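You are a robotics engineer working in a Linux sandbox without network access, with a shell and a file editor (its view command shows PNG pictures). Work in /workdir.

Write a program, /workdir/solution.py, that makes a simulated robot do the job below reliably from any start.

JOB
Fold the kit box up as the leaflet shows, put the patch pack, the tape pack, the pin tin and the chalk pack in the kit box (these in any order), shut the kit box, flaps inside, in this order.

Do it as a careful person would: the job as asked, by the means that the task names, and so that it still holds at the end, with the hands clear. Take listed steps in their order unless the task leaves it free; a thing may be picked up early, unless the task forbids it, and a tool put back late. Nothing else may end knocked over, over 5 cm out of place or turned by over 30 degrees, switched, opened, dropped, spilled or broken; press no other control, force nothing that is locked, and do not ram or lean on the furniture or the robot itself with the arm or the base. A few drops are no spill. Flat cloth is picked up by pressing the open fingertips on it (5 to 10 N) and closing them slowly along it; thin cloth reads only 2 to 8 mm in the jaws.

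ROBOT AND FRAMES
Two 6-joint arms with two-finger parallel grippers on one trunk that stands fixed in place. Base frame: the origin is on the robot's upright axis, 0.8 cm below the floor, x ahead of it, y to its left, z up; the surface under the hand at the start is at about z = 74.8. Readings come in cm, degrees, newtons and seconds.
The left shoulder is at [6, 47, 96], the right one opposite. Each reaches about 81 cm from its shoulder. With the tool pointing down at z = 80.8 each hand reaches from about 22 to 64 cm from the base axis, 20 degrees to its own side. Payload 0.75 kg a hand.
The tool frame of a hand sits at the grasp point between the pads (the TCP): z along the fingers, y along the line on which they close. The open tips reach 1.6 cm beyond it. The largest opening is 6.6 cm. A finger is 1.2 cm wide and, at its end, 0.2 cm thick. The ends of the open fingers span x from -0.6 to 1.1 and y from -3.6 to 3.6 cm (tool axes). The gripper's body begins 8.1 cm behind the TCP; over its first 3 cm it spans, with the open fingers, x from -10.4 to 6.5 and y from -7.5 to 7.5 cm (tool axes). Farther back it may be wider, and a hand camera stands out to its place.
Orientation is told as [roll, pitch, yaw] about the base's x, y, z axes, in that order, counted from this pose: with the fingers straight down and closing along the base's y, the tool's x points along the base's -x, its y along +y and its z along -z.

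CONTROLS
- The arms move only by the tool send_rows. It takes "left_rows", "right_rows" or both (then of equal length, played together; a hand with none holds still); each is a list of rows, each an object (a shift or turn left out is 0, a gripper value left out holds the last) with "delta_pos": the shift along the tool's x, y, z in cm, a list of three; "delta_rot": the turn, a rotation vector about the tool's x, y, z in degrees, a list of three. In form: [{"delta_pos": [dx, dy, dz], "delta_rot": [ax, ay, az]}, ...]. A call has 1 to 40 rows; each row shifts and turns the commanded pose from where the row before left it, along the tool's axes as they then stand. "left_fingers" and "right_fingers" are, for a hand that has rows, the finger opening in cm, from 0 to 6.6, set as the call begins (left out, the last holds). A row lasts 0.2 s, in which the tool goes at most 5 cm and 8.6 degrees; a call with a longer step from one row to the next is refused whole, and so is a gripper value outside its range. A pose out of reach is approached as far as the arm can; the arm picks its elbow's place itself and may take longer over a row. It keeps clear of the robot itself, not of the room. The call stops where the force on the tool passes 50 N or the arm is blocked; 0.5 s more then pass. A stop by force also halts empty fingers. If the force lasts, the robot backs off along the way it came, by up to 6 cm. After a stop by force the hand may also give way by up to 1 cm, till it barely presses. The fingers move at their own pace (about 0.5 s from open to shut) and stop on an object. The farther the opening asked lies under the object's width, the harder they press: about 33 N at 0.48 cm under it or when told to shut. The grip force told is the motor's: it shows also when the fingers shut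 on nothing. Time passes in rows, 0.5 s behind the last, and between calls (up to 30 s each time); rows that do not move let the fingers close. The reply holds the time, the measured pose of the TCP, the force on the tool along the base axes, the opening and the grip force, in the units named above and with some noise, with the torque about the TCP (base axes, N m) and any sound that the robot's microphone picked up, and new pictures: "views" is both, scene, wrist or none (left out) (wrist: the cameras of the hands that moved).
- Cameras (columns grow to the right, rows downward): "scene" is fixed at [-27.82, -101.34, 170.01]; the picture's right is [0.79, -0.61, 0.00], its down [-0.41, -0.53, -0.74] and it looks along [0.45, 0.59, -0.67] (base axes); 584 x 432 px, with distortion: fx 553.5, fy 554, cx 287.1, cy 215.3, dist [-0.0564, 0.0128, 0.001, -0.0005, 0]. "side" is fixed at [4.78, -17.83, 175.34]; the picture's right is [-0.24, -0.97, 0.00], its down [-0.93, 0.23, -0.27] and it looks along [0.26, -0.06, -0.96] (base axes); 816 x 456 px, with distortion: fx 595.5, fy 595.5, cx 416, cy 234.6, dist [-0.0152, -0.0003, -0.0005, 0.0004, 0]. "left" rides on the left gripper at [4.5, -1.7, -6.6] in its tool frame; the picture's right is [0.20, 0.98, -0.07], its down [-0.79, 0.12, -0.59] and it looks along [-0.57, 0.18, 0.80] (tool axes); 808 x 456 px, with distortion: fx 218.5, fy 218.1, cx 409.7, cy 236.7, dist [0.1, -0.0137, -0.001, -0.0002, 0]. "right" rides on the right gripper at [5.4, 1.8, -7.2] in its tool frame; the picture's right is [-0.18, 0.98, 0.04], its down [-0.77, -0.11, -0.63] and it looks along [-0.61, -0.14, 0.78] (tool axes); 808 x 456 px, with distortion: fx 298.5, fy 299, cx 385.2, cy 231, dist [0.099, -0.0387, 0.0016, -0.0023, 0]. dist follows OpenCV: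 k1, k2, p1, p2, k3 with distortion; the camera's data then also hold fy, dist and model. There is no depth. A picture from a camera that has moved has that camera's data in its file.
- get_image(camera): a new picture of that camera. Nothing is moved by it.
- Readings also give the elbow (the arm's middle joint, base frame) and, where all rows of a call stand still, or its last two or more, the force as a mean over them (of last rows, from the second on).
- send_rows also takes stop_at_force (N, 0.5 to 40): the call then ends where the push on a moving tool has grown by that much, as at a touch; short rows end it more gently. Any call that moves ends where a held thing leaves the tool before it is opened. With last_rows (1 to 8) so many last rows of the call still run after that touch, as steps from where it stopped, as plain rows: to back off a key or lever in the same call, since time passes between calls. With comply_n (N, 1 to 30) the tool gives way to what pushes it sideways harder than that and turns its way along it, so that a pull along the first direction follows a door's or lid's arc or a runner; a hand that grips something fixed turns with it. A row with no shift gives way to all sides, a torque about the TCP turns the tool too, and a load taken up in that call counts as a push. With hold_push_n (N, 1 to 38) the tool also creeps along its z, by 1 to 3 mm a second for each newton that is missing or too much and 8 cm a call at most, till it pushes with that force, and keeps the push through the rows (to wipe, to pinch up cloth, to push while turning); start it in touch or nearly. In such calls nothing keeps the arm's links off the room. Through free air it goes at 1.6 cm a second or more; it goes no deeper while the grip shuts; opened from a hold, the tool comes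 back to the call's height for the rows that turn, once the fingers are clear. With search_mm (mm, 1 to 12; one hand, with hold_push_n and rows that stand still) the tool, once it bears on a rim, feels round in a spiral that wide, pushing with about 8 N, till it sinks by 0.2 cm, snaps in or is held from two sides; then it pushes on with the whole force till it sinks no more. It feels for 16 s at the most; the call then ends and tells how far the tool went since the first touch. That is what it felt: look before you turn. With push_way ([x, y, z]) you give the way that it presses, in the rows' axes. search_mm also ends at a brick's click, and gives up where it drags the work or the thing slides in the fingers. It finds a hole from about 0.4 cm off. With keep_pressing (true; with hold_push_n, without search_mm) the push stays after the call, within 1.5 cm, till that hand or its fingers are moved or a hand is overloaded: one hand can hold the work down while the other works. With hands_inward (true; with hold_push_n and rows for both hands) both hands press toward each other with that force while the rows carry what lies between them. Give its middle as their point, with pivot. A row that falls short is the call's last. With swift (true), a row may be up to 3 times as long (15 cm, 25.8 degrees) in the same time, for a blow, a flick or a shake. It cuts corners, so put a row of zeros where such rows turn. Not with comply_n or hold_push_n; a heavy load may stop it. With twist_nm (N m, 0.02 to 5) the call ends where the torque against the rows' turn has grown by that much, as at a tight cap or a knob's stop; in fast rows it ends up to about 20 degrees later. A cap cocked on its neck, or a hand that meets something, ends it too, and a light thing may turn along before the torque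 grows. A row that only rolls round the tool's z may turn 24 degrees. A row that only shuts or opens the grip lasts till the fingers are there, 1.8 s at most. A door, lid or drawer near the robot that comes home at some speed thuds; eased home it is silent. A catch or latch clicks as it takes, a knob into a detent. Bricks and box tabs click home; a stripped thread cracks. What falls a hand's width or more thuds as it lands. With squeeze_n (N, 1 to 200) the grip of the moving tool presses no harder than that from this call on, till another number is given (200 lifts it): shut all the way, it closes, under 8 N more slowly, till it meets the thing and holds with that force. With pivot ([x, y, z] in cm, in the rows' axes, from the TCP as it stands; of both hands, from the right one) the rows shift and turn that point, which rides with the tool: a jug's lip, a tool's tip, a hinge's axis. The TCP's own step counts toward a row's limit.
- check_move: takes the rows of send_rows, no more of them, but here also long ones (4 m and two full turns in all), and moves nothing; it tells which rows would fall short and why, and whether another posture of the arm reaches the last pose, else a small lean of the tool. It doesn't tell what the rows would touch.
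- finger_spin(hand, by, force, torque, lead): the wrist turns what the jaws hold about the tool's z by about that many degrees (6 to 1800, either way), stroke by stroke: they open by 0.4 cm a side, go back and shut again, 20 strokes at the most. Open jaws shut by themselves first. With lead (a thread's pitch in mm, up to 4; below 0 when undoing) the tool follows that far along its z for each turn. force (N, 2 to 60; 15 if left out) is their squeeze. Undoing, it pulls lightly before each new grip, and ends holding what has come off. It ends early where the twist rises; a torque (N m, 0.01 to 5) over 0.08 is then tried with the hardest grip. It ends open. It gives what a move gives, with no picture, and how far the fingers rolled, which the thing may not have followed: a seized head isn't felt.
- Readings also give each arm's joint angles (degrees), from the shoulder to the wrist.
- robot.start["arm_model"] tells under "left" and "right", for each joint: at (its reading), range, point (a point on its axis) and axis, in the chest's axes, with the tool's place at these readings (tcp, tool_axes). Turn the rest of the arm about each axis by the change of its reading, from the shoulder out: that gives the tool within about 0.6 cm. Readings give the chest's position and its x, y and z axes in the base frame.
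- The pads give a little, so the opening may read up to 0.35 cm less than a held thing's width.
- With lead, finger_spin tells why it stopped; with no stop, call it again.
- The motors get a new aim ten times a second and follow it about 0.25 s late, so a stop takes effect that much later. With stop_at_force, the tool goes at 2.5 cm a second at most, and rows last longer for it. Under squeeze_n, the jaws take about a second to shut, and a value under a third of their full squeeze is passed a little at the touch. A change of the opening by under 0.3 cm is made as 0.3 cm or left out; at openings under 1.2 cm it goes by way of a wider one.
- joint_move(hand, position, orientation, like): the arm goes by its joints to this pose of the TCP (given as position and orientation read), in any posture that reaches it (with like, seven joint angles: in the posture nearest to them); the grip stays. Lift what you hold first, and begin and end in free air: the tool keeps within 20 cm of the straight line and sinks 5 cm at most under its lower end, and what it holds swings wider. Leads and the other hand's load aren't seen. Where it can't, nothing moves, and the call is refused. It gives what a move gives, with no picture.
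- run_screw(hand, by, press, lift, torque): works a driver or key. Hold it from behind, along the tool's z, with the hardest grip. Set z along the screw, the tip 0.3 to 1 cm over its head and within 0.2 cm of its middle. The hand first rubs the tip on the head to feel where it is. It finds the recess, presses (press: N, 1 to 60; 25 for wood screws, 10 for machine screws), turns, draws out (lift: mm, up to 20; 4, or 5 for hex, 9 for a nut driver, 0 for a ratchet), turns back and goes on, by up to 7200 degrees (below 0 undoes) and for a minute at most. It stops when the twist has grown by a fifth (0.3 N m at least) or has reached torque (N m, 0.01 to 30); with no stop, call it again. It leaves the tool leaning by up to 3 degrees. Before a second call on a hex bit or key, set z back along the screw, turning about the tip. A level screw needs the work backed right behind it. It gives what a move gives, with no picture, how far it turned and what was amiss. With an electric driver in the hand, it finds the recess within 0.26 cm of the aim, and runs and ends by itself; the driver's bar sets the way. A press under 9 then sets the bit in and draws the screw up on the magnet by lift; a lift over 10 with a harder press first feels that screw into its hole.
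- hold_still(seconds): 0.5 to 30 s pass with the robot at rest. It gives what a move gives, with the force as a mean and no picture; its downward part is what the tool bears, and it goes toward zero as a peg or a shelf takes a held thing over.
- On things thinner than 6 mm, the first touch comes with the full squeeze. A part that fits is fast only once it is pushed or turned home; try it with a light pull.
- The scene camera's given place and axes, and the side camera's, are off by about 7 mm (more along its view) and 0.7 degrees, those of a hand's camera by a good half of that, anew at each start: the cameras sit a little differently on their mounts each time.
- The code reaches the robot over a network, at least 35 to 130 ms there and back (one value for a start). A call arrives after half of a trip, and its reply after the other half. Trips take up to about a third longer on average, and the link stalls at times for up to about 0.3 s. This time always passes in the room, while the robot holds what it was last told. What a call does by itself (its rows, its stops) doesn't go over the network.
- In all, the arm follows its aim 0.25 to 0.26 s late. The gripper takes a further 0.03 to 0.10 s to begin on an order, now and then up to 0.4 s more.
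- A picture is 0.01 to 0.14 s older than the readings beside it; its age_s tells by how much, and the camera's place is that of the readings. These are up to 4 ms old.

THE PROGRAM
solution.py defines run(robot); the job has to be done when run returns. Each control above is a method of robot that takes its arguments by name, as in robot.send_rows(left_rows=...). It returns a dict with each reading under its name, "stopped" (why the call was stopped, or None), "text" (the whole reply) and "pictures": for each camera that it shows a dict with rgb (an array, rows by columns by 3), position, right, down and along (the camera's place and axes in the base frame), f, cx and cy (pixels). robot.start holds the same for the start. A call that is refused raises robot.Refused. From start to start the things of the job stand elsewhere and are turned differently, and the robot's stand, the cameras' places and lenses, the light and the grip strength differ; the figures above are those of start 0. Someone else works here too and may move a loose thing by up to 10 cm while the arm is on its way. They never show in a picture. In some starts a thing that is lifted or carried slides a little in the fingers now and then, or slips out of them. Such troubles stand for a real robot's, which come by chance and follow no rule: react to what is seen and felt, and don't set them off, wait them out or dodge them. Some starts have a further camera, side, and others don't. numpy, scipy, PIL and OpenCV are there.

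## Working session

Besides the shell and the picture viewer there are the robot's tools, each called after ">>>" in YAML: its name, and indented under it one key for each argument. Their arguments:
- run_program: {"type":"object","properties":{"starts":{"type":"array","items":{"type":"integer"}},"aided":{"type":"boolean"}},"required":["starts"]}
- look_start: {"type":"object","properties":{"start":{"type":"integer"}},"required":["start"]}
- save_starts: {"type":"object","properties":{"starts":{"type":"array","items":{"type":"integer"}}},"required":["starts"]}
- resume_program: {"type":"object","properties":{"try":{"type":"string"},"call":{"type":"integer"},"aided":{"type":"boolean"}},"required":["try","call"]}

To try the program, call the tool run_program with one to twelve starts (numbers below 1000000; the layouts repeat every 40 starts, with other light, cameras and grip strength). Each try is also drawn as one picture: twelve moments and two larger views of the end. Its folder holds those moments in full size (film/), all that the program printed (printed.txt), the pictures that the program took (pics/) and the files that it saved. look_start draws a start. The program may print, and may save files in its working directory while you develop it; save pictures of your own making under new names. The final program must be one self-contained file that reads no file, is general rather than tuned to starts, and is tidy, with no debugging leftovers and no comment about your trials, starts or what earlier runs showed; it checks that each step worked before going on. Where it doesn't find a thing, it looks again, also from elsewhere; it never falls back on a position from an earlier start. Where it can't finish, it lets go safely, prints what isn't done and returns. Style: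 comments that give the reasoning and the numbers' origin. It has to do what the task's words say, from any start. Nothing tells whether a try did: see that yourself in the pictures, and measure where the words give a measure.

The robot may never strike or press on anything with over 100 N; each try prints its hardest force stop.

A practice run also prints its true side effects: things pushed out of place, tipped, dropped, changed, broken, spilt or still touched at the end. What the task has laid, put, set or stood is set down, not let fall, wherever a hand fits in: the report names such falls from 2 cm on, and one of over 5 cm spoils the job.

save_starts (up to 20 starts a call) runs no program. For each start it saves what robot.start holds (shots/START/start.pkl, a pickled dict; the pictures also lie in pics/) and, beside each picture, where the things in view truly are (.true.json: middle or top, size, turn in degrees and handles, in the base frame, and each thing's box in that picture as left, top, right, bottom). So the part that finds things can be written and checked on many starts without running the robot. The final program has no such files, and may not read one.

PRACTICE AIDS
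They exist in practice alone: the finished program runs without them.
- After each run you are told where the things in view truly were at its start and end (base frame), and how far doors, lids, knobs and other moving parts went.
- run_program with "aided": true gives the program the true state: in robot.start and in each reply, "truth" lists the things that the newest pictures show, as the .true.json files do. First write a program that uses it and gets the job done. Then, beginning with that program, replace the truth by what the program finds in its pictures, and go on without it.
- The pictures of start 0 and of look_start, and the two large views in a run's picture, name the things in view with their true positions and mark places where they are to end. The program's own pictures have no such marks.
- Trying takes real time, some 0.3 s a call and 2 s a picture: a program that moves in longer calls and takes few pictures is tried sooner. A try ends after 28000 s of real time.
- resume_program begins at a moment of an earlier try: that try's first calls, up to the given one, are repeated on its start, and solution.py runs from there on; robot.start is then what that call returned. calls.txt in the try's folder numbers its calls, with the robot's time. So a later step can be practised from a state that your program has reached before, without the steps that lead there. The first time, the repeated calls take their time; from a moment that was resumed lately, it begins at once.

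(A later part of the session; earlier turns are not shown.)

```bash
cd /workdir; cat src/p6.py
```

```text
# ---------------------------------------------------------------- the folding steps
# All poses in this part are in the box frame.

# One hand's share in a step: the poses that it goes through, and what they were made from.
Part = namedtuple("Part", "hand choice poses opening")


def bent(out, degrees):
    """The direction of a panel that lay towards `out` and is bent up by so many degrees."""
    return out * cos(degrees) + UP * sin(degrees)


def slanted(tilt, roll):
    """Tool axes with the fingers tilted towards +Y; at roll 0 they close along X."""
    return turn(EX, tilt) @ turn(UP, roll) @ frame(-UP, EX)


def on_panel(angles, name, point):
    """Where a point, given on the flat blank, is when that panel is folded."""
    origin, axes = panel_poses(angles)[name]
    return origin + axes @ point


def holding_down(hand, y, tilts):
    """The ways for a shut hand to pin the flat card; a tilted fingertip stands on its corner."""
    axes = [slanted(tilt, roll) for tilt, roll in product(tilts, (0, 90, 180, 270))]
    return [Part(hand, None, [(EY * y + UP * (CARD + 0.5 * abs(a[2, 0])), a)], 0) for a in axes]


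class Step:
    """A step of the leaflet.

    `peak` holds the angles to which it bends its creases, `result` those that they
    spring back to, `least` those that the next steps can do with, and `scans` all
    that a look afterwards has to reckon with.
    """
    name, peak, result, least, scans = "", {}, {}, {}, []
    rounds = 1           # how often it has to be done when all goes well
    slant = 0            # how far off plumb the look afterwards has to be
    drift = 0            # how far along Y the step before drags the box, which then has to stay there
    may_unfold = False   # whether card may spring up between the jaws as they let go

    def roles(self, angles):
        """For each hand that is needed, the parts that it could play."""
        raise NotImplementedError

    def shortfall(self, scene):
        return max(least - scene.box.angles[name] for name, least in self.least.items())


class Crease(Step):
    """One finger pins the card inside the crease while the other draws the panel's edge over it.

    The jaws span little more than the panel, so this takes several rounds: the
    steeper the panel stands, the farther inside the first finger can be set.
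    """
    rounds = 3

    def __init__(self, panel, middle, peak, least):
        self.name, self.panel = f"folding up the {panel}", panel
        self.peak, self.result, self.least = {panel: peak}, {panel: 0.6 * peak}, {panel: least}
        self.scans = [{panel: range(0, 112, 3)}]
        _, self.out, at, self.width, _ = PANELS[panel]
        self.crease = self.out * at + EY * middle

    def pose(self, flip, inset, tilt, opening):
        across = bent(self.out, tilt)
        pinned = self.crease - self.out * inset + UP * 0.25
        return pinned + across * opening / 2, frame(-bent(self.out, tilt + 90), flip * across)

    def roles(self, angles):
        first = 6.2 - self.width
        stages = (first, 0, OPEN), (first, 30, OPEN), (first, 50, OPEN), (3.2, 0, OPEN), (3.2, 45, 2.5)
        return [[Part(hand, flip, [self.pose(flip, *stage) for stage in stages], OPEN)
                 for hand, flip in product(HANDS, (1, -1))]]

    def run(self, job, part):
        start = job.box.angles[self.panel]
        if start < 17:
            self.lever(job, part.hand, part.choice)
        else:
            self.draw_over(job, part.hand, part.choice, start)

    def lever(self, job, hand, flip):
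        """Nothing gets under a flat panel: squeeze against its edge and tip the hand.

        A new crease yields at about 6 N on the edge, which poor pads (friction 0.3) only give if
        the outer fingertip catches below the edge. So the hand is skewed till one corner of that
        tip is both lowest and foremost, and dips it into the table before it tips the other way.
        The inner finger bears the squeeze only if the arm pushes hard and leans inwards.
        """
        drive, inset = job.drive, 6.2 - self.width

        def pose(tilt, opening):
            point, axes = self.pose(flip, inset, tilt, opening)
            return point, axes @ turn(EY + flip * UP, 4)

        job.press(hand, pose(-0.8, OPEN), OPEN, 30)
        drive.arms[hand].force -= job.box.pose()[1] @ self.out * 7
        drive.move(hand, fingers=0, squeeze_n=6, still=8)
        span = drive.opening(hand)
        for tilt, push in ((-2.4, 30), (-3.5, 30), (-3.5, 39), (-3.5, 39)):   # the inner finger lifts: hold the jaws
            drive.keep_push(hand, push)
            job.move(hand, pose(tilt, span), fingers=span)
        for tilt in (-2.4, -1.7, -0.7, *range(1, 18, 2), *range(21, 46, 3)):
            drive.keep_push(hand, 37)
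            squeeze = np.interp(tilt, (-2.4, 1, 7, 15, 40), (6, 11, 15, 15, 7))   # once tipped, the push squeezes too
            job.move(hand, pose(tilt, drive.opening(hand)), fingers=0, squeeze_n=float(squeeze))
            if drive.opening(hand) < self.width - 0.6:
                drive.rise(hand, 3)
                raise Setback("the panel's edge slipped off the finger")
        drive.wait(5)
        for opening in (drive.opening(hand) + 0.4, OPEN):   # opening drives the lower finger into the table
            drive.arms[hand].force *= 0.5
            job.move(hand, pose(45, opening), fingers=opening, still=2)
        job.move(hand, *[pose(tilt, OPEN) for tilt in range(40, -1, -5)])

    def strokes(self, start, inset):
        """Tilts and openings at which the panel's edge stays on one spot of the outer pad."""
        on_pad, strokes = self.width * sin(start) - 0.1, [(0, inset + self.width * cos(start))]
        for angle in np.linspace(start, self.peak[self.panel], 9)[1:]:
            edge = self.out * inset + bent(self.out, angle) * self.width
            rolling = np.degrees(np.arctan2(edge[2], edge @ self.out) - np.arcsin(min(on_pad / norm(edge), 1)))
            if rolling > 48 and angle < 103:   # the hand can tip no farther, and the edge would jam
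                break
            tilt = min(max(rolling, angle - 85, strokes[-1][0]), strokes[-1][0] + 12, 45)
            strokes.append((tilt, max(edge @ bent(self.out, tilt), inset * sin(angle) / sin(angle - tilt))))
        return strokes

    def draw_over(self, job, hand, flip, start):
        inset = min(6.1 - self.width * cos(start), 4.3)
        strokes = self.strokes(start, inset)
        job.press(hand, self.pose(flip, inset, 0, OPEN), OPEN, 26)
        for tilt, opening in strokes:   # the jaws only push when asked for less than is between them
            job.drive.keep_push(hand, 26)
            job.move(hand, self.pose(flip, inset, tilt, opening - 0.2), fingers=opening - 0.4, squeeze_n=9, degrees=3)
        job.drive.wait(8)
        for tilt, opening in strokes[:1:-1]:   # ease it back, or it would fling the blank about
            job.drive.keep_push(hand, 12)
            job.move(hand, self.pose(flip, inset, tilt, opening), fingers=opening)


class Ear(Step):
    """The outer finger sweeps an ear round its upright crease while the other hand pins the blank.

    It pushes low down and with its flat inner face: pushed at the top, the side wall
    would lean in and jam the ear on the floor.
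    """
    OPENING = 4.5

    def __init__(self, side, end):
        self.panel, self.wall = f"{side} {end} ear", f"{side} side"
        self.name = f"turning in the {self.panel}"
        self.peak, self.result = {self.panel: 160}, {self.wall: 83, self.panel: 93}
        self.least = {self.wall: 72, self.panel: 86}
        self.scans = [{self.wall: range(35, 96, 3), self.panel: range(0, 112, 3)}]
        self.x, self.y = (1 if side == "far" else -1), (1 if end == "front" else -1)

    def pose(self, axes, angle):
        """The fingertip 4.2 cm out along the ear, half a finger behind it and 7 mm over the floor."""
        angles = {**dict.fromkeys(PANELS, 0), self.wall: 80, self.panel: angle}
        foot = on_panel(angles, self.panel, (9.2 * self.x, 12 * self.y, -0.5))
        return foot * (1, 1, 0) + UP - EX * self.x * self.OPENING / 2, axes

    def righting(self, axes, leaning_at):
        """Come down outside the side wall's top edge, well clear of the ear, and push the wall upright."""
        outside = 9.7 + WALL * cos(leaning_at)
        return [(np.array([self.x * (x - self.OPENING / 2), 1 + 3 * self.y, z]), axes)
                for x, z in ((outside, 7.5), (outside, 3.5 * sin(leaning_at)), (8.7, 3.5))]

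    def roles(self, angles):
        if self.y > 0:
            holds, hand, tilts = holding_down("right", -7, (15, 30, 40)), "left", (-4, -15)
        else:
            holds, hand, tilts = holding_down("left", 7, (-15, -30, -40)), "right", (12, 28)
        pushes = []
        for axes in (slanted(tilt, roll) for tilt, roll in product(tilts, (0, 180))):
            sweep = [self.pose(axes, angle) for angle in (-30, 45, 100, 160)]
            pushes.append(Part(hand, axes, sweep + self.righting(axes, 65), self.OPENING))
        return [holds, pushes]

    def stand_wall_up(self, job, push, leaning_at):
        path = self.righting(push.choice, leaning_at)
        job.move(push.hand, *path, step=1.2)
        job.drive.wait(8)
        job.move(push.hand, *path[::-1])

    def run(self, job, hold, push):
        def arc(start, end):
            return [self.pose(push.choice, angle) for angle in np.linspace(start, end, 14)]

        job.press(hold.hand, hold.poses[0], 0, 24)
        sweep, back = arc(min(job.box.angles[self.panel], 85) - 30, self.peak[self.panel]), arc(150, 70)
        job.approach(push.hand, sweep[0], self.OPENING)
        if job.box.angles[self.wall] < 74:
            self.stand_wall_up(job, push, job.box.angles[self.wall] - 5)
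        job.move(push.hand, shifted(sweep[0], UP * 6.5), *sweep, step=1)
        job.drive.wait(9)
        job.move(push.hand, *back, shifted(back[-1], UP * 6.5))
        self.stand_wall_up(job, push, 65)   # the ear has pushed it out that far


class LiftFront(Step):
    """Lift the front wall by the standing inner wall, so that a finger will fit under it."""
    name = "lifting the front wall"
    peak, result, least = {"front": 62}, {"front": 33}, {"front": 20}
    scans = [{"front": range(0, 61, 4), "inner": range(40, 91, 5)}]

    @staticmethod
    def pose(flip, front):
        upright = 78 + 0.4 * front   # the soft inner crease gives, so the hand need not turn fully
        root = EY * 8.16 + UP * CARD / 2 + bent(EY, front) * 5.98
        return root + bent(EY, upright) * 1.5, frame(-bent(EY, upright), flip * EY)

    def roles(self, angles):
        return [holding_down("right", -3.5, (28, 38)),
                [Part("left", flip, [self.pose(flip, a) for a in (0, 62)], 3) for flip in (1, -1)]]

    def run(self, job, hold, lift):
        job.press("right", hold.poses[0], 0, 22)
        arc = [self.pose(lift.choice, a) for a in np.linspace(job.box.angles["front"], self.peak["front"], 12)]
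        job.approach("left", arc[0], 4.5)
        job.pinch("left", arc[0], 12)
        job.move("left", *arc)
        job.drive.wait(8)
        job.move("left", *[self.pose(lift.choice, a) for a in (55, 48, 41, 34)])
        job.drive.move("left", fingers=4.5, still=2)


class RollFront(Step):
    """Roll the front wall over the ears, and press it down till its tabs click into the floor.

    The left hand's jaws are a fork: the outer finger stands the wall up and backs it,
    the inner one draws the inner wall over and down. The right hand pins the blank
    meanwhile, and then presses on the fold that the fork holds together.
    """
    name, may_unfold = "locking the front wall", True
    result = peak = dict.fromkeys(
        ("front", "rim", "inner", "far side", "near side", "far front ear", "near front ear"), 90)
    scans = [{"front": range(20, 91, 5), "rim": (0, 20, 40, 60, 85), "inner": (65, 80, 95)},
             {"far side": range(70, 91, 4)}, {"near side": range(70, 91, 4)}]
    # Height of the outer fingertip, tilt and opening. The jaws narrow while they are still
    # high, so that the inner fingertip lands on the inner wall's face and not on its edge.
    OVER = ((5.2, 48, 4.2), (3.8, 45, 4.6), (3.6, 30, 4.2), (3.4, 22, 4.0), (3.2, 15, 3.7),
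            (3.0, 5, 3.4), (2.5, 0, 2.8), (1.7, 0, 2.4), (1.7, 0, 1.6), (1.7, 0, 0.8))

    @staticmethod
    def fork(flip, y, z, tilt, opening):
        return np.array([3, y, z]) - bent(EY, -tilt) * opening / 2, frame(-bent(EY, 90 - tilt), flip * EY)

    def roles(self, angles):
        stages = (16, 1, 40, OPEN), (8.1, 5.2, 48, OPEN), (8.5, 2.5, 0, 2.8)
        on_fold = [(np.array([-7, 7.75, 5.85]), turn(EY, -lean) @ slanted(tilt, roll))
                   for (tilt, lean), roll in product(((15, 28), (30, 15), (28, 28)), (0, 180))]
        return [[hold._replace(poses=hold.poses + [pose, shifted(pose, -UP * 4)])   # the command for 40 N
                 for pose, hold in product(on_fold, holding_down("right", -3.5, [33]))],
                [Part("left", flip, [self.fork(flip, *stage) for stage in stages], 4) for flip in (1, -1)]]

    def shortfall(self, scene):
        return max(80 - scene.box.angles["front"], 3 * (not scene.box.clicked))

    def run(self, job, hold, roll):
        job.press("right", hold.poses[0], 0, 22)
        if job.box.angles["front"] < 80:
            self.stand_up(job, roll.choice)
            self.roll_over(job, roll.choice, self.OVER)
        else:
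            job.approach("left", roll.poses[-1], 2.8)
            self.roll_over(job, roll.choice, self.OVER[-4:])
        job.box.angles.update(self.result)
        job.drive.rise("right", 9)
        self.press_home(job, hold.poses[1], roll.choice)

    def stand_up(self, job, flip):
        front = np.clip(job.box.angles["front"], 30, 70)
        round_the_rim = [(front, 9.2, 25), (front - 8, 8.4, 30), (front - 23, 6.5, 35)]
        rising = np.linspace((front - 20, 4.2, 35), (92, 5, 48), 6)
        path = [self.fork(flip, 8.31 + radius * cos(angle), CARD / 2 + radius * sin(angle), tilt, OPEN)
                for angle, radius, tilt in [*round_the_rim, *rising]]
        job.approach("left", path[0], OPEN, height=3)
        job.move("left", *path, step=0.7, squeeze_n=200)
        job.drive.settle("left", most=2)
        job.drive.move("left")
        job.drive.wait(5)

    def roll_over(self, job, flip, stages):
        drive = job.drive
        for z, tilt, opening in stages:
            job.move("left", self.fork(flip, 8.3, z, tilt, opening), fingers=opening, step=0.4, degrees=3, still=2)
            for _ in range(3 if opening < 3 else 9):   # it creeps over the ears' top edges
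                if drive.at("left")[0][2] - drive.aim("left")[0][2] < 0.65:
                    break
                drive.wait(5)
            if drive.opening("left") > opening + 0.9:
                raise Setback("the inner wall stands crosswise in the jaws")

    def press_home(self, job, on_fold, flip):
        """Only the fold's inner 5 mm give leverage, and the fork has drawn the box along: look first.

        The fork's grip would hold the inner wall up, so it bears down too. The robot stops at 50 N.
        """
        drive, clicks = job.drive, job.drive.clicks
        refit([job.approach("right", on_fold, 0)], job.box)
        for across in (0, -0.25, 0.25):
            drive.press("right", job.box.to_world(shifted(on_fold, EY * across)), 15)
            for push, fork_push in ((22, 0), (28, 0), (33, 0), (37, 8), (39, 16), (40, 23), (41, 29), (41, 33)):
                if drive.at("right")[0][2] > job.box.table + WALL - 0.6:   # or else it has slid off
                    drive.keep_push("right", push)
                drive.keep_push("left", fork_push)
                drive.move_both({hand: [drive.aim(hand)] for hand in HANDS}, still=2)
                drive.wait(2)
            drive.arms["left"].force = np.zeros(3)
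            drive.move("left", drive.at("left"))
            drive.move("left", fingers=1.6, still=2)
            drive.wait(5)
            job.box.clicked |= drive.clicks > clicks
            drive.rise("right", 3)
            if drive.clicks > clicks:
                return
            self.roll_over(job, flip, self.OVER[-2:])


def on_lid(back, total, along, inside, x=0.0):
    """A point so far along the lid and off its inner face; total = back wall's angle + lid's."""
    crease = np.array([x, -8.16, CARD / 2]) + bent(-EY, back) * WALL
    return crease + bent(-EY, total) * along + bent(-EY, total + 90) * inside


def on_wing(side, flip, back, total, wing, slant, out=3.3):
    """Jaws on the front corner of a wing that is bent by `wing` degrees; at slant 0 they lie along the lid."""
    along = bent(-EY, total)
    across = side * EX * cos(wing) + bent(-EY, total + 90) * sin(wing)
    axes = frame(-along * cos(slant) - across * sin(slant), flip * np.cross(along, across))
    return on_lid(back, total, 12.3, 0, side * 8.2) + across * out + axes[:, 2], axes


class RaiseLid(Step):
    """Stand the back wall and the lid up by a wing; they spring back far enough to pack the box."""
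    name = "raising the back wall and the lid"
    peak, result = {"back": 90, "lid": 20}, {"back": 44, "lid": 3}
    scans = [{"back": range(0, 70, 6), "lid": np.arange(-12, 60, 1.5)}]

    @staticmethod
    def pose(choice, back, total, out=3.3):
        """The hand turns with the lid till it leans `most` degrees; then the wing turns between the pads."""
        side, flip, most = choice
        return on_wing(side, flip, back, total, 68, min(55, most - total), out)

    def roles(self, angles):
        return [holding_down("left", 1.5, (-30, -38)),
                [Part("right", choice, [self.pose(choice, *stage) for stage in np.linspace((0, 0), (92, 109), 3)], 3)
                 for choice in product((1, -1), (1, -1), (110, 98))]]

    def shortfall(self, scene):
        return 36 - scene.box.lid_angles()[1]

    def run(self, job, hold, lift):
        job.press("left", hold.poses[0], 0, 16)
        start = job.box.lid_angles()
        job.approach("right", self.pose(lift.choice, *start), 4, height=6)
        job.pinch("right", self.pose(lift.choice, *start), 8)
        for back, total, seconds in ((10, 28, 0.5), (92, 109, 9), (47, 53, 0.5)):
            goal = back, total + 5 * min(job.rounds, 2)
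            job.move("right", *[self.pose(lift.choice, *at) for at in np.linspace(start, goal, 8)], step=1)
            job.drive.wait(seconds)
            start = goal
        job.drive.move("right", fingers=3, still=2)
        job.move("right", self.pose(lift.choice, *start, out=8))


class WingsIn(Step):
    """Turn the springy wings in and lower the lid till the side walls hold them.

    The left hand leads the lid by the near wing. A lid that leans back would only push the box
    along, so the right hand holds the box till the lid is over it, and then presses the far wing in.
    """
    name = "bringing the lid's wings inside"
    peak, result = {"back": 85, "lid": 19}, {"back": 85, "lid": 66, "far wing": 86, "near wing": 86}
    scans = [{"back": range(24, 91, 6), "lid": np.arange(0, 92, 1.5)},
             {"tuck": range(0, 112, 4)}, {"far wing": range(40, 92, 4)}, {"near wing": range(40, 92, 4)}]
    # The back wall's angle, the lid's, how far the box is dragged, and the left hand's slant.
    # The wings pass the back ears only if the back wall stands upright: the drag and a hand that
    # turns ahead of the lid both pull it up. The slant also keeps the inner finger off the tuck flap.
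    OVER = 85, 104, 0, 12
    DOWN = (85, 104, 0, 22), (90, 117, 1.5, 26), (90, 130, 3, 30), (90, 143, 3, 19), (90, 155, 3, 7)

    @staticmethod
    def leading(flip, wing, back, total, drag, slant):
        return shifted(on_wing(-1, flip, back, total, wing, slant), EY * drag)

    @staticmethod
    def pressing(axes, x, back, total, drag, _):
        return on_lid(back, total, 10, 2.3, x) + EY * drag, axes

    def roles(self, angles):
        leads, presses = [], []
        for slant, flip in product((50, 65, 80), (1, -1)):
            start = angles["back"], angles["back"] + angles["lid"], 0, slant
            stages = (60, *start), (60, *self.OVER), (91, *self.DOWN[0]), (91, *self.DOWN[-1])
            leads.append(Part("left", (flip, slant), [self.leading(flip, *stage) for stage in stages], 3))
        for tilt in (0, 12):   # leaning outwards, and turned so that its bracket is out of the lid's way
            axes = frame(turn(EX, tilt) @ bent(-EX, -60), turn(UP, 150) @ EX)
            poses = [(np.array(tip), axes) for tip in ((6.5, 7.6, WALL + CARD + 0.1), (12, 4, 9))]
            poses += [self.pressing(axes, 13, *self.OVER), self.pressing(axes, 11.5, *self.DOWN[-1])]
            presses.append(Part("right", axes, poses, 0))
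        return [presses, leads]

    def shortfall(self, scene):
        return max((72, 125) - scene.box.lid_angles())

    def run(self, job, press, lead):
        box, drive, (flip, slant) = job.box, job.drive, lead.choice
        on_rim, *to_the_wing, _ = press.poses
        near, far = np.clip([box.angles["near wing"], box.angles["far wing"]], 52, 68)
        job.press("right", on_rim, 0, 14)
        swing = [self.leading(flip, near, *stage) for stage in np.linspace((*box.lid_angles(), 0, slant), self.OVER, 8)]
        job.approach("left", swing[0], 4, height=6)
        job.pinch("left", swing[0], 16)
        job.move("left", *swing, step=1)
        drive.rise("right", 1.5)
        job.move("right", *to_the_wing, self.pressing(press.choice, 8.6 + 2.7 * cos(far), *self.OVER))
        for stages, newtons in ((self.DOWN[:1], 0), (self.DOWN[1:], 3)):
            drive.arms["right"].force = box.pose()[1] @ -EX * newtons
            drive.move_both({"left": [box.to_world(self.leading(flip, 91, *stage)) for stage in stages],
                             "right": [box.to_world(self.pressing(press.choice, 8.2, *stage)) for stage in stages]},
                            step=0.5, degrees=3)
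        box.place = drifted(box.place, Shut.drift)
        drive.wait(8)
        drive.arms["right"].force = np.zeros(3)
        drive.move("right", shifted(drive.aim("right"), box.pose()[1] @ EX * 3.3))
        loose = shifted(drive.aim("left"), box.pose()[1] @ EX * -0.6)   # the inner finger has no room to open
        drive.move("left", loose, fingers=1.5, still=2)
        drive.move("left", shifted(loose, -loose[1][:, 2] * 7), step=1)


class Shut(Step):
    """Lower the lid while the left hand steers the tuck flap past the front wall, and press it home."""
    name, slant, drift = "shutting the lid", 55, 3
    result = peak = {"back": 89, "lid": 91}
    scans = WingsIn.scans[:1]

    @staticmethod
    def on_top(axes, total):
        return on_lid(90, total, 9, -0.2), axes

    @staticmethod
    def on_tuck(axes, total, tuck):
        """Half a finger's thickness makes 12 degrees at the middle of the flap."""
        return on_lid(90, total, 15.35 + 2.45 * cos(tuck - 12), 2.45 * sin(tuck - 12)), axes

    def roles(self, angles):
        tops = [slanted(tilt, roll) for tilt, roll in product((20, 35), (0, 70, 110, 180, 250, 290))]
        return [[Part("right", axes, [self.on_top(axes, total) for total in (130, 182)], 0) for axes in tops],
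                [Part("left", axes, [self.on_tuck(axes, 157, 50), self.on_tuck(axes, 168, 108)], 3)
                 for axes in (slanted(-55, 180), slanted(-55, 0))]]

    def shortfall(self, scene):
        return 175 - scene.box.lid_angles()[1]

    def run(self, job, top, tuck):
        drive, start = job.drive, min(job.box.lid_angles()[1] - 8, 157)
        job.approach("right", self.on_top(top.choice, start), 0, height=4)
        job.move("right", *[self.on_top(top.choice, total) for total in np.linspace(start, 157, 4)], step=0.5)
        if job.box.lid_angles()[1] < 168:   # from 163 degrees on, the flap's edge is below the wall's top
            job.box.angles.update(back=90, lid=67)
            job.approach("left", self.on_tuck(tuck.choice, 157, 50), 3, height=4)
            job.move("left", *[self.on_tuck(tuck.choice, 157, angle) for angle in (50, 80, 108)], step=0.5)
            drive.move_both({"left": [job.box.to_world(self.on_tuck(tuck.choice, 168, 108))],
                             "right": [job.box.to_world(self.on_top(top.choice, 168))]}, step=0.4)
            if drive.at("right")[0][2] - drive.aim("right")[0][2] > 0.5:
                raise Setback("the tuck flap stands on the front wall")
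            job.move("left", shifted(self.on_tuck(tuck.choice, 168, 108), EY * 7 + UP * 6))
        job.move("right", *[self.on_top(top.choice, total) for total in (168, 174, 180, 184)], step=0.3)
        drive.keep_push("right", 10)
        drive.move("right")
        drive.wait(12)
```

```bash
cd /workdir; cat src/p1.py
```

```text
"""Fold the kit box, pack the four things and shut the lid with its flaps inside.

Lengths are in cm, angles in degrees (joint vectors in radians), forces in N.
A pose is (point, axes); a hand's point lies midway between its fingertips.

The box frame has its origin on the table under the middle of the floor panel,
Y towards the front wall and X towards the side wall that is farther from the robot.

Three properties of the card shape every step:
  * A crease keeps about 0.6 of the largest angle it was held at, so a panel that
    has to stand upright is bent to about 150 degrees first.
  * Card edges stick on the fingers (friction about 1.3), so a finger follows the
    arc of the panel that it moves and is never meant to slide on it.
  * The blank slides under a fraction of a newton, so a finger always holds it down.
"""
from collections import namedtuple
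from functools import cached_property
from itertools import combinations, product

import cv2
import numpy as np
from scipy import ndimage
from scipy.spatial import cKDTree
from scipy.spatial.distance import cdist
from scipy.spatial.transform import Rotation

HANDS = ("left", "right")
EX, EY, UP = np.eye(3)
OPEN = 6.6


class Setback(Exception):
    """A step did not go as it should; it can be tried again after a new look."""


class OutOfReach(Setback):
    """An arm cannot get where it should; the same way would fail again."""


# ---------------------------------------------------------------- geometry

def cos(degrees):
    return np.cos(np.radians(degrees))


def sin(degrees):
    return np.sin(np.radians(degrees))


def norm(v):
    return np.linalg.norm(v, axis=-1)


def unit(v):
    v = np.asarray(v, float)
    return v / (norm(v)[..., None] + 1e-12)


def other(hand):
    return HANDS[hand == "left"]


def about(index, radians):
    """Rotation matrices about the x, y or z axis (index 0, 1, 2), for any array of angles."""
    i, j = (index + 1) % 3, (index + 2) % 3
    R = np.zeros(np.shape(radians) + (3, 3))
    R[..., index, index] = 1
    R[..., i, i] = R[..., j, j] = np.cos(radians)
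    R[..., j, i] = np.sin(radians)
    R[..., i, j] = -R[..., j, i]
    return R


def turn(axis, degrees):
    return cv2.Rodrigues(np.radians(degrees) * np.asarray(axis, float))[0]


def frame(z, y):
    """Tool axes with the fingers along z, closing as nearly as possible along y."""
    z = unit(z)
    y = unit(y - z * np.dot(y, z))
    return np.column_stack([np.cross(y, z), y, z])


def turn_between(a, b):
    """Rotation vector from pose a to pose b, in a's axes and in degrees."""
    return np.degrees(Rotation.from_matrix(a[1].T @ b[1]).as_rotvec())


def blend(a, b, t):
    return a[0] + (b[0] - a[0]) * t, a[1] @ turn(turn_between(a, b), t)


def steps_between(a, b, shift, degrees):
    return max(1, int(np.ceil(max(norm(b[0] - a[0]) / shift, norm(turn_between(a, b)) / degrees))))


def shifted(pose, by):
    return pose[0] + by, pose[1]


def wrapped(degrees, period=360):
    return (degrees + period / 2) % period - period / 2


# ---------------------------------------------------------------- the arms

# Link geometry, as robot.start["arm_model"] gives it.
SHOULDER = {"left": np.array([6.0, 47.0, 96.0]), "right": np.array([6.0, -47.0, 96.0])}
UPPER_ARM, FOREARM, WRIST_TO_TIP, TCP_TO_TIP = 30.585, 30.0, 21.63, 1.65
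UPPER_ARM_CRANK = np.radians(11.23)
FLANGE = np.array([[0, 0, 1.0], [0, 1, 0], [-1, 0, 0]])
POINTING_DOWN = np.diag([-1.0, 1.0, -1.0])
READING_SIGN = {"left": np.array([-1, 1, 1, -1, 1, -1]), "right": np.ones(6)}

# Working range of the joints: a little inside their limits, the hand 20 cm or more from its shoulder,
# and the wrist bent by 12 degrees or more, since its two rolls swing wildly when it is straight.
JOINT_LOW = np.array([-100, -95, 5, -110, 12, -172])
JOINT_HIGH = np.array([100, 68, 152, 110, 123, 172])

# How far each joint trails its command, identified from commanded against read angles:
# degrees per N m of outer load, degrees per N m of own weight, and the friction band.
JOINT_GIVE = np.array([0.8, 0.15, 0.12, 0.85, 0.32, 3.5])
JOINT_SAG = np.array([0, -0.152, -0.114, -0.75, -0.3, 0])
JOINT_BAND = np.array([0.1, 0.166, 0.38, 0.18, 0.23, 0.2])
JOINT_BAND_PER_LOAD = np.array([0, 0.094, 0, 0, 0, 0])

# Spheres (x, y, z, radius; tool axes, from the fingertips) that cover the gripper's body:
# finger rail, bracket on the -x side, camera on the +x side, motor and wrist.
BODY = np.array([
    (0, 5.5, -11.5, 2.2), (0, -5.5, -11.5, 2.2), (0, 2.2, -12, 2.7), (0, -2.2, -12, 2.7),
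    (-8.7, 0, -13.3, 2.9), (-5, 0, -14, 2.3), (5, 1.4, -8.8, 1.5), (5, -1.4, -8.8, 1.5),
    (3, 0, -11.5, 2.0), (0, 0, -16.5, 3.2), (0, 0, -21.6, 3.6)])


def hand_spheres(opening):
    """BODY followed by spheres along the two tapered fingers."""
    fingers = [(0, side * (opening / 2 + out), z, radius) for side in (1, -1)
               for out, z, radius in ((0.9, -8, 1.9), (0.7, -5, 1.7), (0.3, -2, 0.9))]
    return np.vstack([BODY, fingers])


def carried_by(pose, points):
    """Points given in the axes of a pose (or of an array of poses), in the outer frame."""
    return pose[0][..., None, :] + points[..., :3] @ np.swapaxes(pose[1], -1, -2)


def chain(hand, q):
    """The hand's pose, and a point on each joint's axis with that axis."""
    waist = about(2, q[0])
    elbow = SHOULDER[hand] + (waist @ about(1, q[1] + UPPER_ARM_CRANK))[:, 2] * UPPER_ARM
    forearm = waist @ about(1, q[1] + q[2] - np.pi / 2)
    wrist = elbow + forearm[:, 0] * FOREARM
    rolled = forearm @ about(0, q[3])
    axes = rolled @ about(1, q[4]) @ about(0, q[5]) @ FLANGE
    points = np.array([SHOULDER[hand], SHOULDER[hand], elbow, wrist, wrist, wrist])
    lines = np.array([UP, waist[:, 1], waist[:, 1], forearm[:, 0], rolled[:, 1], axes[:, 2]])
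    return (wrist + axes[:, 2] * WRIST_TO_TIP, axes), points, lines


def forward(hand, q):
    return chain(hand, q)[0]


def inverse(hand, pose):
    """Joint angles for a pose (or an array of poses), and the room left in cm.

    The room is negative out of reach; 4 degrees to a joint's limit count as 1 cm.
    """
    point, axes = pose
    wrist = point - axes[..., 2] * WRIST_TO_TIP - SHOULDER[hand]
    out, span = norm(wrist[..., :2]), norm(wrist)
    waist = np.arctan2(wrist[..., 1], wrist[..., 0])
    corner = (UPPER_ARM ** 2 + span ** 2 - FOREARM ** 2) / (2 * UPPER_ARM * span)
    lean = np.arctan2(out, wrist[..., 2]) - np.arccos(np.clip(corner, -1, 1))
    dip = np.arctan2(UPPER_ARM * np.cos(lean) - wrist[..., 2], out - UPPER_ARM * np.sin(lean))
    M = about(1, -dip) @ about(2, -waist) @ axes @ FLANGE.T
    shoulder = lean - UPPER_ARM_CRANK
    q = np.stack([waist, shoulder, dip - shoulder + np.pi / 2,
                  np.arctan2(M[..., 1, 0], -M[..., 2, 0]), np.arccos(np.clip(M[..., 0, 0], -1, 1)),
                  np.arctan2(M[..., 0, 1], M[..., 0, 2])], axis=-1)
    to_limits = np.minimum(np.degrees(q) - JOINT_LOW, JOINT_HIGH - np.degrees(q)).min(axis=-1)
    return q, np.minimum(to_limits / 4, UPPER_ARM + FOREARM - 0.6 - span)


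def weight_torques(pose, points, lines):
    """Torque (N m) of the arm's own weight about each joint, from three lumped masses."""
    lumps = ((1, 0.8, 0.3 * points[1] + 0.7 * points[2]),
             (2, 0.75, 0.4 * points[2] + 0.6 * points[3]),
             (5, 0.75, points[3] + pose[1] @ [-1, 0, 8]))
    torques = np.zeros(6)
    for last, mass, centre in lumps:
        torques[:last + 1] += force_torques(centre, -UP * mass * 9.81, points, lines)[:last + 1]
    return torques


def force_torques(at, force, points, lines):
    return np.sum(np.cross((at - points) / 100, force) * lines, axis=1)


def read_pose(reply, hand):
    axes = Rotation.from_euler("xyz", reply[hand + "_orientation"], degrees=True).as_matrix()
    axes = axes @ POINTING_DOWN
    return reply[hand + "_position"] + axes[:, 2] * TCP_TO_TIP, axes


def tool_centre(pose):
    return shifted(pose, -pose[1][:, 2] * TCP_TO_TIP)


class Arm:
    """One arm's calibration, and the command that makes its soft joints end up at their aim."""

    def __init__(self, hand, reply):
        self.hand = hand
        self.offset = np.zeros(6)            # true joint angles minus read ones
        self.mount = camera_mount(reply, hand)
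        self.mat_colours = []                # the mat as this arm's camera has shown it so far
        self.sent = read_pose(reply, hand)   # the pose that the robot was last told
        self.q = inverse(hand, self.sent)[0]  # the joint readings aimed at
        self.way = np.zeros(6)               # direction in which each joint last moved
        self.trim = np.zeros(6)              # degrees added after a look at the readings
        self.force = np.zeros(3)             # force that the fingertips are to exert
        self.shut = False                    # whether the fingers were last told to shut

    def pose(self):
        return forward(self.hand, self.q + self.offset)

    def solve(self, pose):
        q, room = inverse(self.hand, pose)
        if room < -0.5:
            raise OutOfReach(f"a pose is out of the {self.hand} hand's reach")
        return q - self.offset

    def command_for(self, q):
        """Aim at q and return the pose to send: q plus sag, friction band and load."""
        change = np.degrees(q - self.q)
        self.q = q
        if not self.force[2]:   # on the table, a jump across the band would change the push by 15 N
            self.way = np.clip(self.way + change / 0.1, -1, 1)
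        self.trim *= np.exp(-np.abs(change).max() / 15)
        pose, points, lines = chain(self.hand, q)
        weight = weight_torques(pose, points, lines)
        lag = (JOINT_SAG * weight + self.way * (JOINT_BAND + JOINT_BAND_PER_LOAD * np.abs(weight))
               + JOINT_GIVE * force_torques(pose[0], self.force, points, lines) + self.trim)
        return forward(self.hand, q + np.radians(lag))


class Drive:
    """Moves both hands through true poses, and keeps the latest readings."""

    def __init__(self, robot):
        self.robot = robot
        self.reply = robot.start
        self.arms = {hand: Arm(hand, robot.start) for hand in HANDS}
        self.clicks = 0

    def aim(self, hand):
        return self.arms[hand].pose()

    def joints(self, hand):
        return inverse(hand, read_pose(self.reply, hand))[0]

    def at(self, hand):
        return forward(hand, self.joints(hand) + self.arms[hand].offset)

    def opening(self, hand):
        return self.reply[hand + "_opening"]

    def push(self, hand):
        return self.reply[hand + "_wrist_force"][2]

    def take(self, reply):
        self.reply = reply
        self.clicks += sum(line.count("click") for line in reply["text"].split("\n")
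                           if line.startswith("heard"))

    def wait(self, seconds):
        self.take(self.robot.hold_still(seconds=seconds))

    def play(self, tracks, **options):
        """Run joint tracks of equal length, cut into rows of legal size and calls of 40."""
        rows = {hand: [] for hand in tracks}
        for hand, arm in self.arms.items():
            arm.shut = options.get(hand + "_fingers", not arm.shut) == 0
        for qs in zip(*tracks.values()):
            legs = {hand: (self.arms[hand].sent, self.arms[hand].command_for(q))
                    for hand, q in zip(tracks, qs)}
            count = max(steps_between(a, b, 4.5, 8.4) for a, b in legs.values())
            for hand, (a, b) in legs.items():
                poses = [tool_centre(blend(a, b, i / count)) for i in range(count + 1)]
                rows[hand] += [{"delta_pos": (p[1].T @ (n[0] - p[0])).tolist(),
                                "delta_rot": turn_between(p, n).tolist()}
                               for p, n in zip(poses, poses[1:])]
                self.arms[hand].sent = b
        for first in range(0, max(map(len, rows.values())), 40):
            part = {hand + "_rows": rows[hand][first:first + 40] for hand in tracks}
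            self.take(self.robot.send_rows(**part, **options))
            if self.reply["stopped"]:
                return self.after_stop(tracks, options)
            if "out of reach" in self.reply["text"]:   # the robot has dropped the rows that were left
                for hand in tracks:
                    self.start_from_readings(hand)
                    self.resend(hand)
                raise OutOfReach("a move fell short")

    def after_stop(self, tracks, options):
        """The robot takes card between half-open jaws for a held thing; then the move just goes on."""
        aims = {hand: (arm.q, arm.force) for hand, arm in self.arms.items()}
        for hand in HANDS:
            self.start_from_readings(hand)
        why = self.reply["stopped"]
        if "left the tool" not in why or any(self.arms[hand].shut for hand in HANDS if hand + " hand" in why):
            raise Setback(f"the move was {why}")
        leader = next(iter(tracks))
        left = len(tracks[leader]) - norm(tracks[leader] - self.joints(leader)).argmin()
        for hand, (_, force) in aims.items():
            self.arms[hand].force = force
        self.play({hand: tracks.get(hand, [aims[hand][0]] * left)[-left:] for hand in HANDS}, **options)

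    def start_from_readings(self, hand):
        """After a stop the robot holds the pose that it has got to."""
        arm = self.arms[hand]
        arm.force, arm.way, arm.trim = np.zeros(3), np.zeros(6), np.zeros(6)
        arm.q = self.joints(hand)
        arm.sent = arm.command_for(arm.q)

    def move_both(self, paths, step=2.5, degrees=6.5, still=0, **options):
        """Go straight through lists of poses, at most step cm and so many degrees a row."""
        paths = {hand: [self.aim(hand)] + path for hand, path in paths.items()}
        tracks = {hand: [] for hand in paths}
        for legs in zip(*(zip(path, path[1:]) for path in paths.values())):
            count = max(steps_between(a, b, step, degrees) for a, b in legs)
            for hand, (a, b) in zip(paths, legs):
                tracks[hand] += [self.arms[hand].solve(blend(a, b, (i + 1) / count))
                                 for i in range(count)]
        self.play({hand: track + track[-1:] * still for hand, track in tracks.items()}, **options)

    def move(self, hand, *poses, fingers=None, **options):
        if fingers is not None:
            options[hand + "_fingers"] = float(np.clip(fingers, 0, OPEN))
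        self.move_both({hand: list(poses) or [self.aim(hand)]}, **options)

    def rise(self, hand, height, **options):
        """Take the load off the fingertips, then go straight up as far as the arm reaches."""
        self.arms[hand].force = np.zeros(3)
        poses = [shifted(self.aim(hand), UP * h) for h in np.linspace(0, height, 5)]
        self.move(hand, *[p for p in poses if inverse(hand, p)[1] > -0.5], step=4, **options)

    def settle(self, hand, most=1.2):
        """Read what the lag model has missed, so that the next move makes up for it."""
        arm = self.arms[hand]
        miss = norm(self.at(hand)[0] - arm.pose()[0])
        if miss > most:
            raise Setback(f"the {hand} hand is held {miss:.1f} cm off its aim")
        arm.trim += 0.7 * np.degrees(arm.q - self.joints(hand))

    def keep_push(self, hand, newtons):
        """Correct the downward push of the next move by what the last reading lacks."""
        force = self.arms[hand].force
        force[2] = np.clip(force[2] - 0.7 * (newtons - self.push(hand)), -2 * newtons, 0)

    def press(self, hand, pose, newtons):
        """From just above a surface: line up, touch down and bear on it."""
        self.move(hand, shifted(pose, UP * 0.7))
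        self.settle(hand)
        self.move(hand, pose, step=0.35)
        self.arms[hand].force = -UP * 0.7 * newtons
        for _ in range(4):
            self.move(hand)
            if self.push(hand) > 0.85 * newtons:
                return
            self.keep_push(hand, newtons)
        if self.push(hand) < 0.5 * newtons:
            raise Setback(f"the {hand} hand found nothing to press on")

    def resend(self, hand):
        """Rows are relative, so tell the robot the absolute pose again whenever it is safe."""
        arm = self.arms[hand]
        point, axes = tool_centre(arm.sent)
        angles = Rotation.from_matrix(axes @ POINTING_DOWN).as_euler("xyz", degrees=True)
        posture = np.insert(np.degrees(arm.q) * READING_SIGN[hand], 2, 0)
        try:
            self.take(self.robot.joint_move(
                hand=hand, position=point.tolist(), orientation=angles.tolist(), like=posture.tolist()))
        except self.robot.Refused:
            pass
        if norm(self.at(hand)[0] - arm.pose()[0]) > 2.5:
            self.start_from_readings(hand)
            raise Setback(f"the {hand} hand did not get where it was sent")
```

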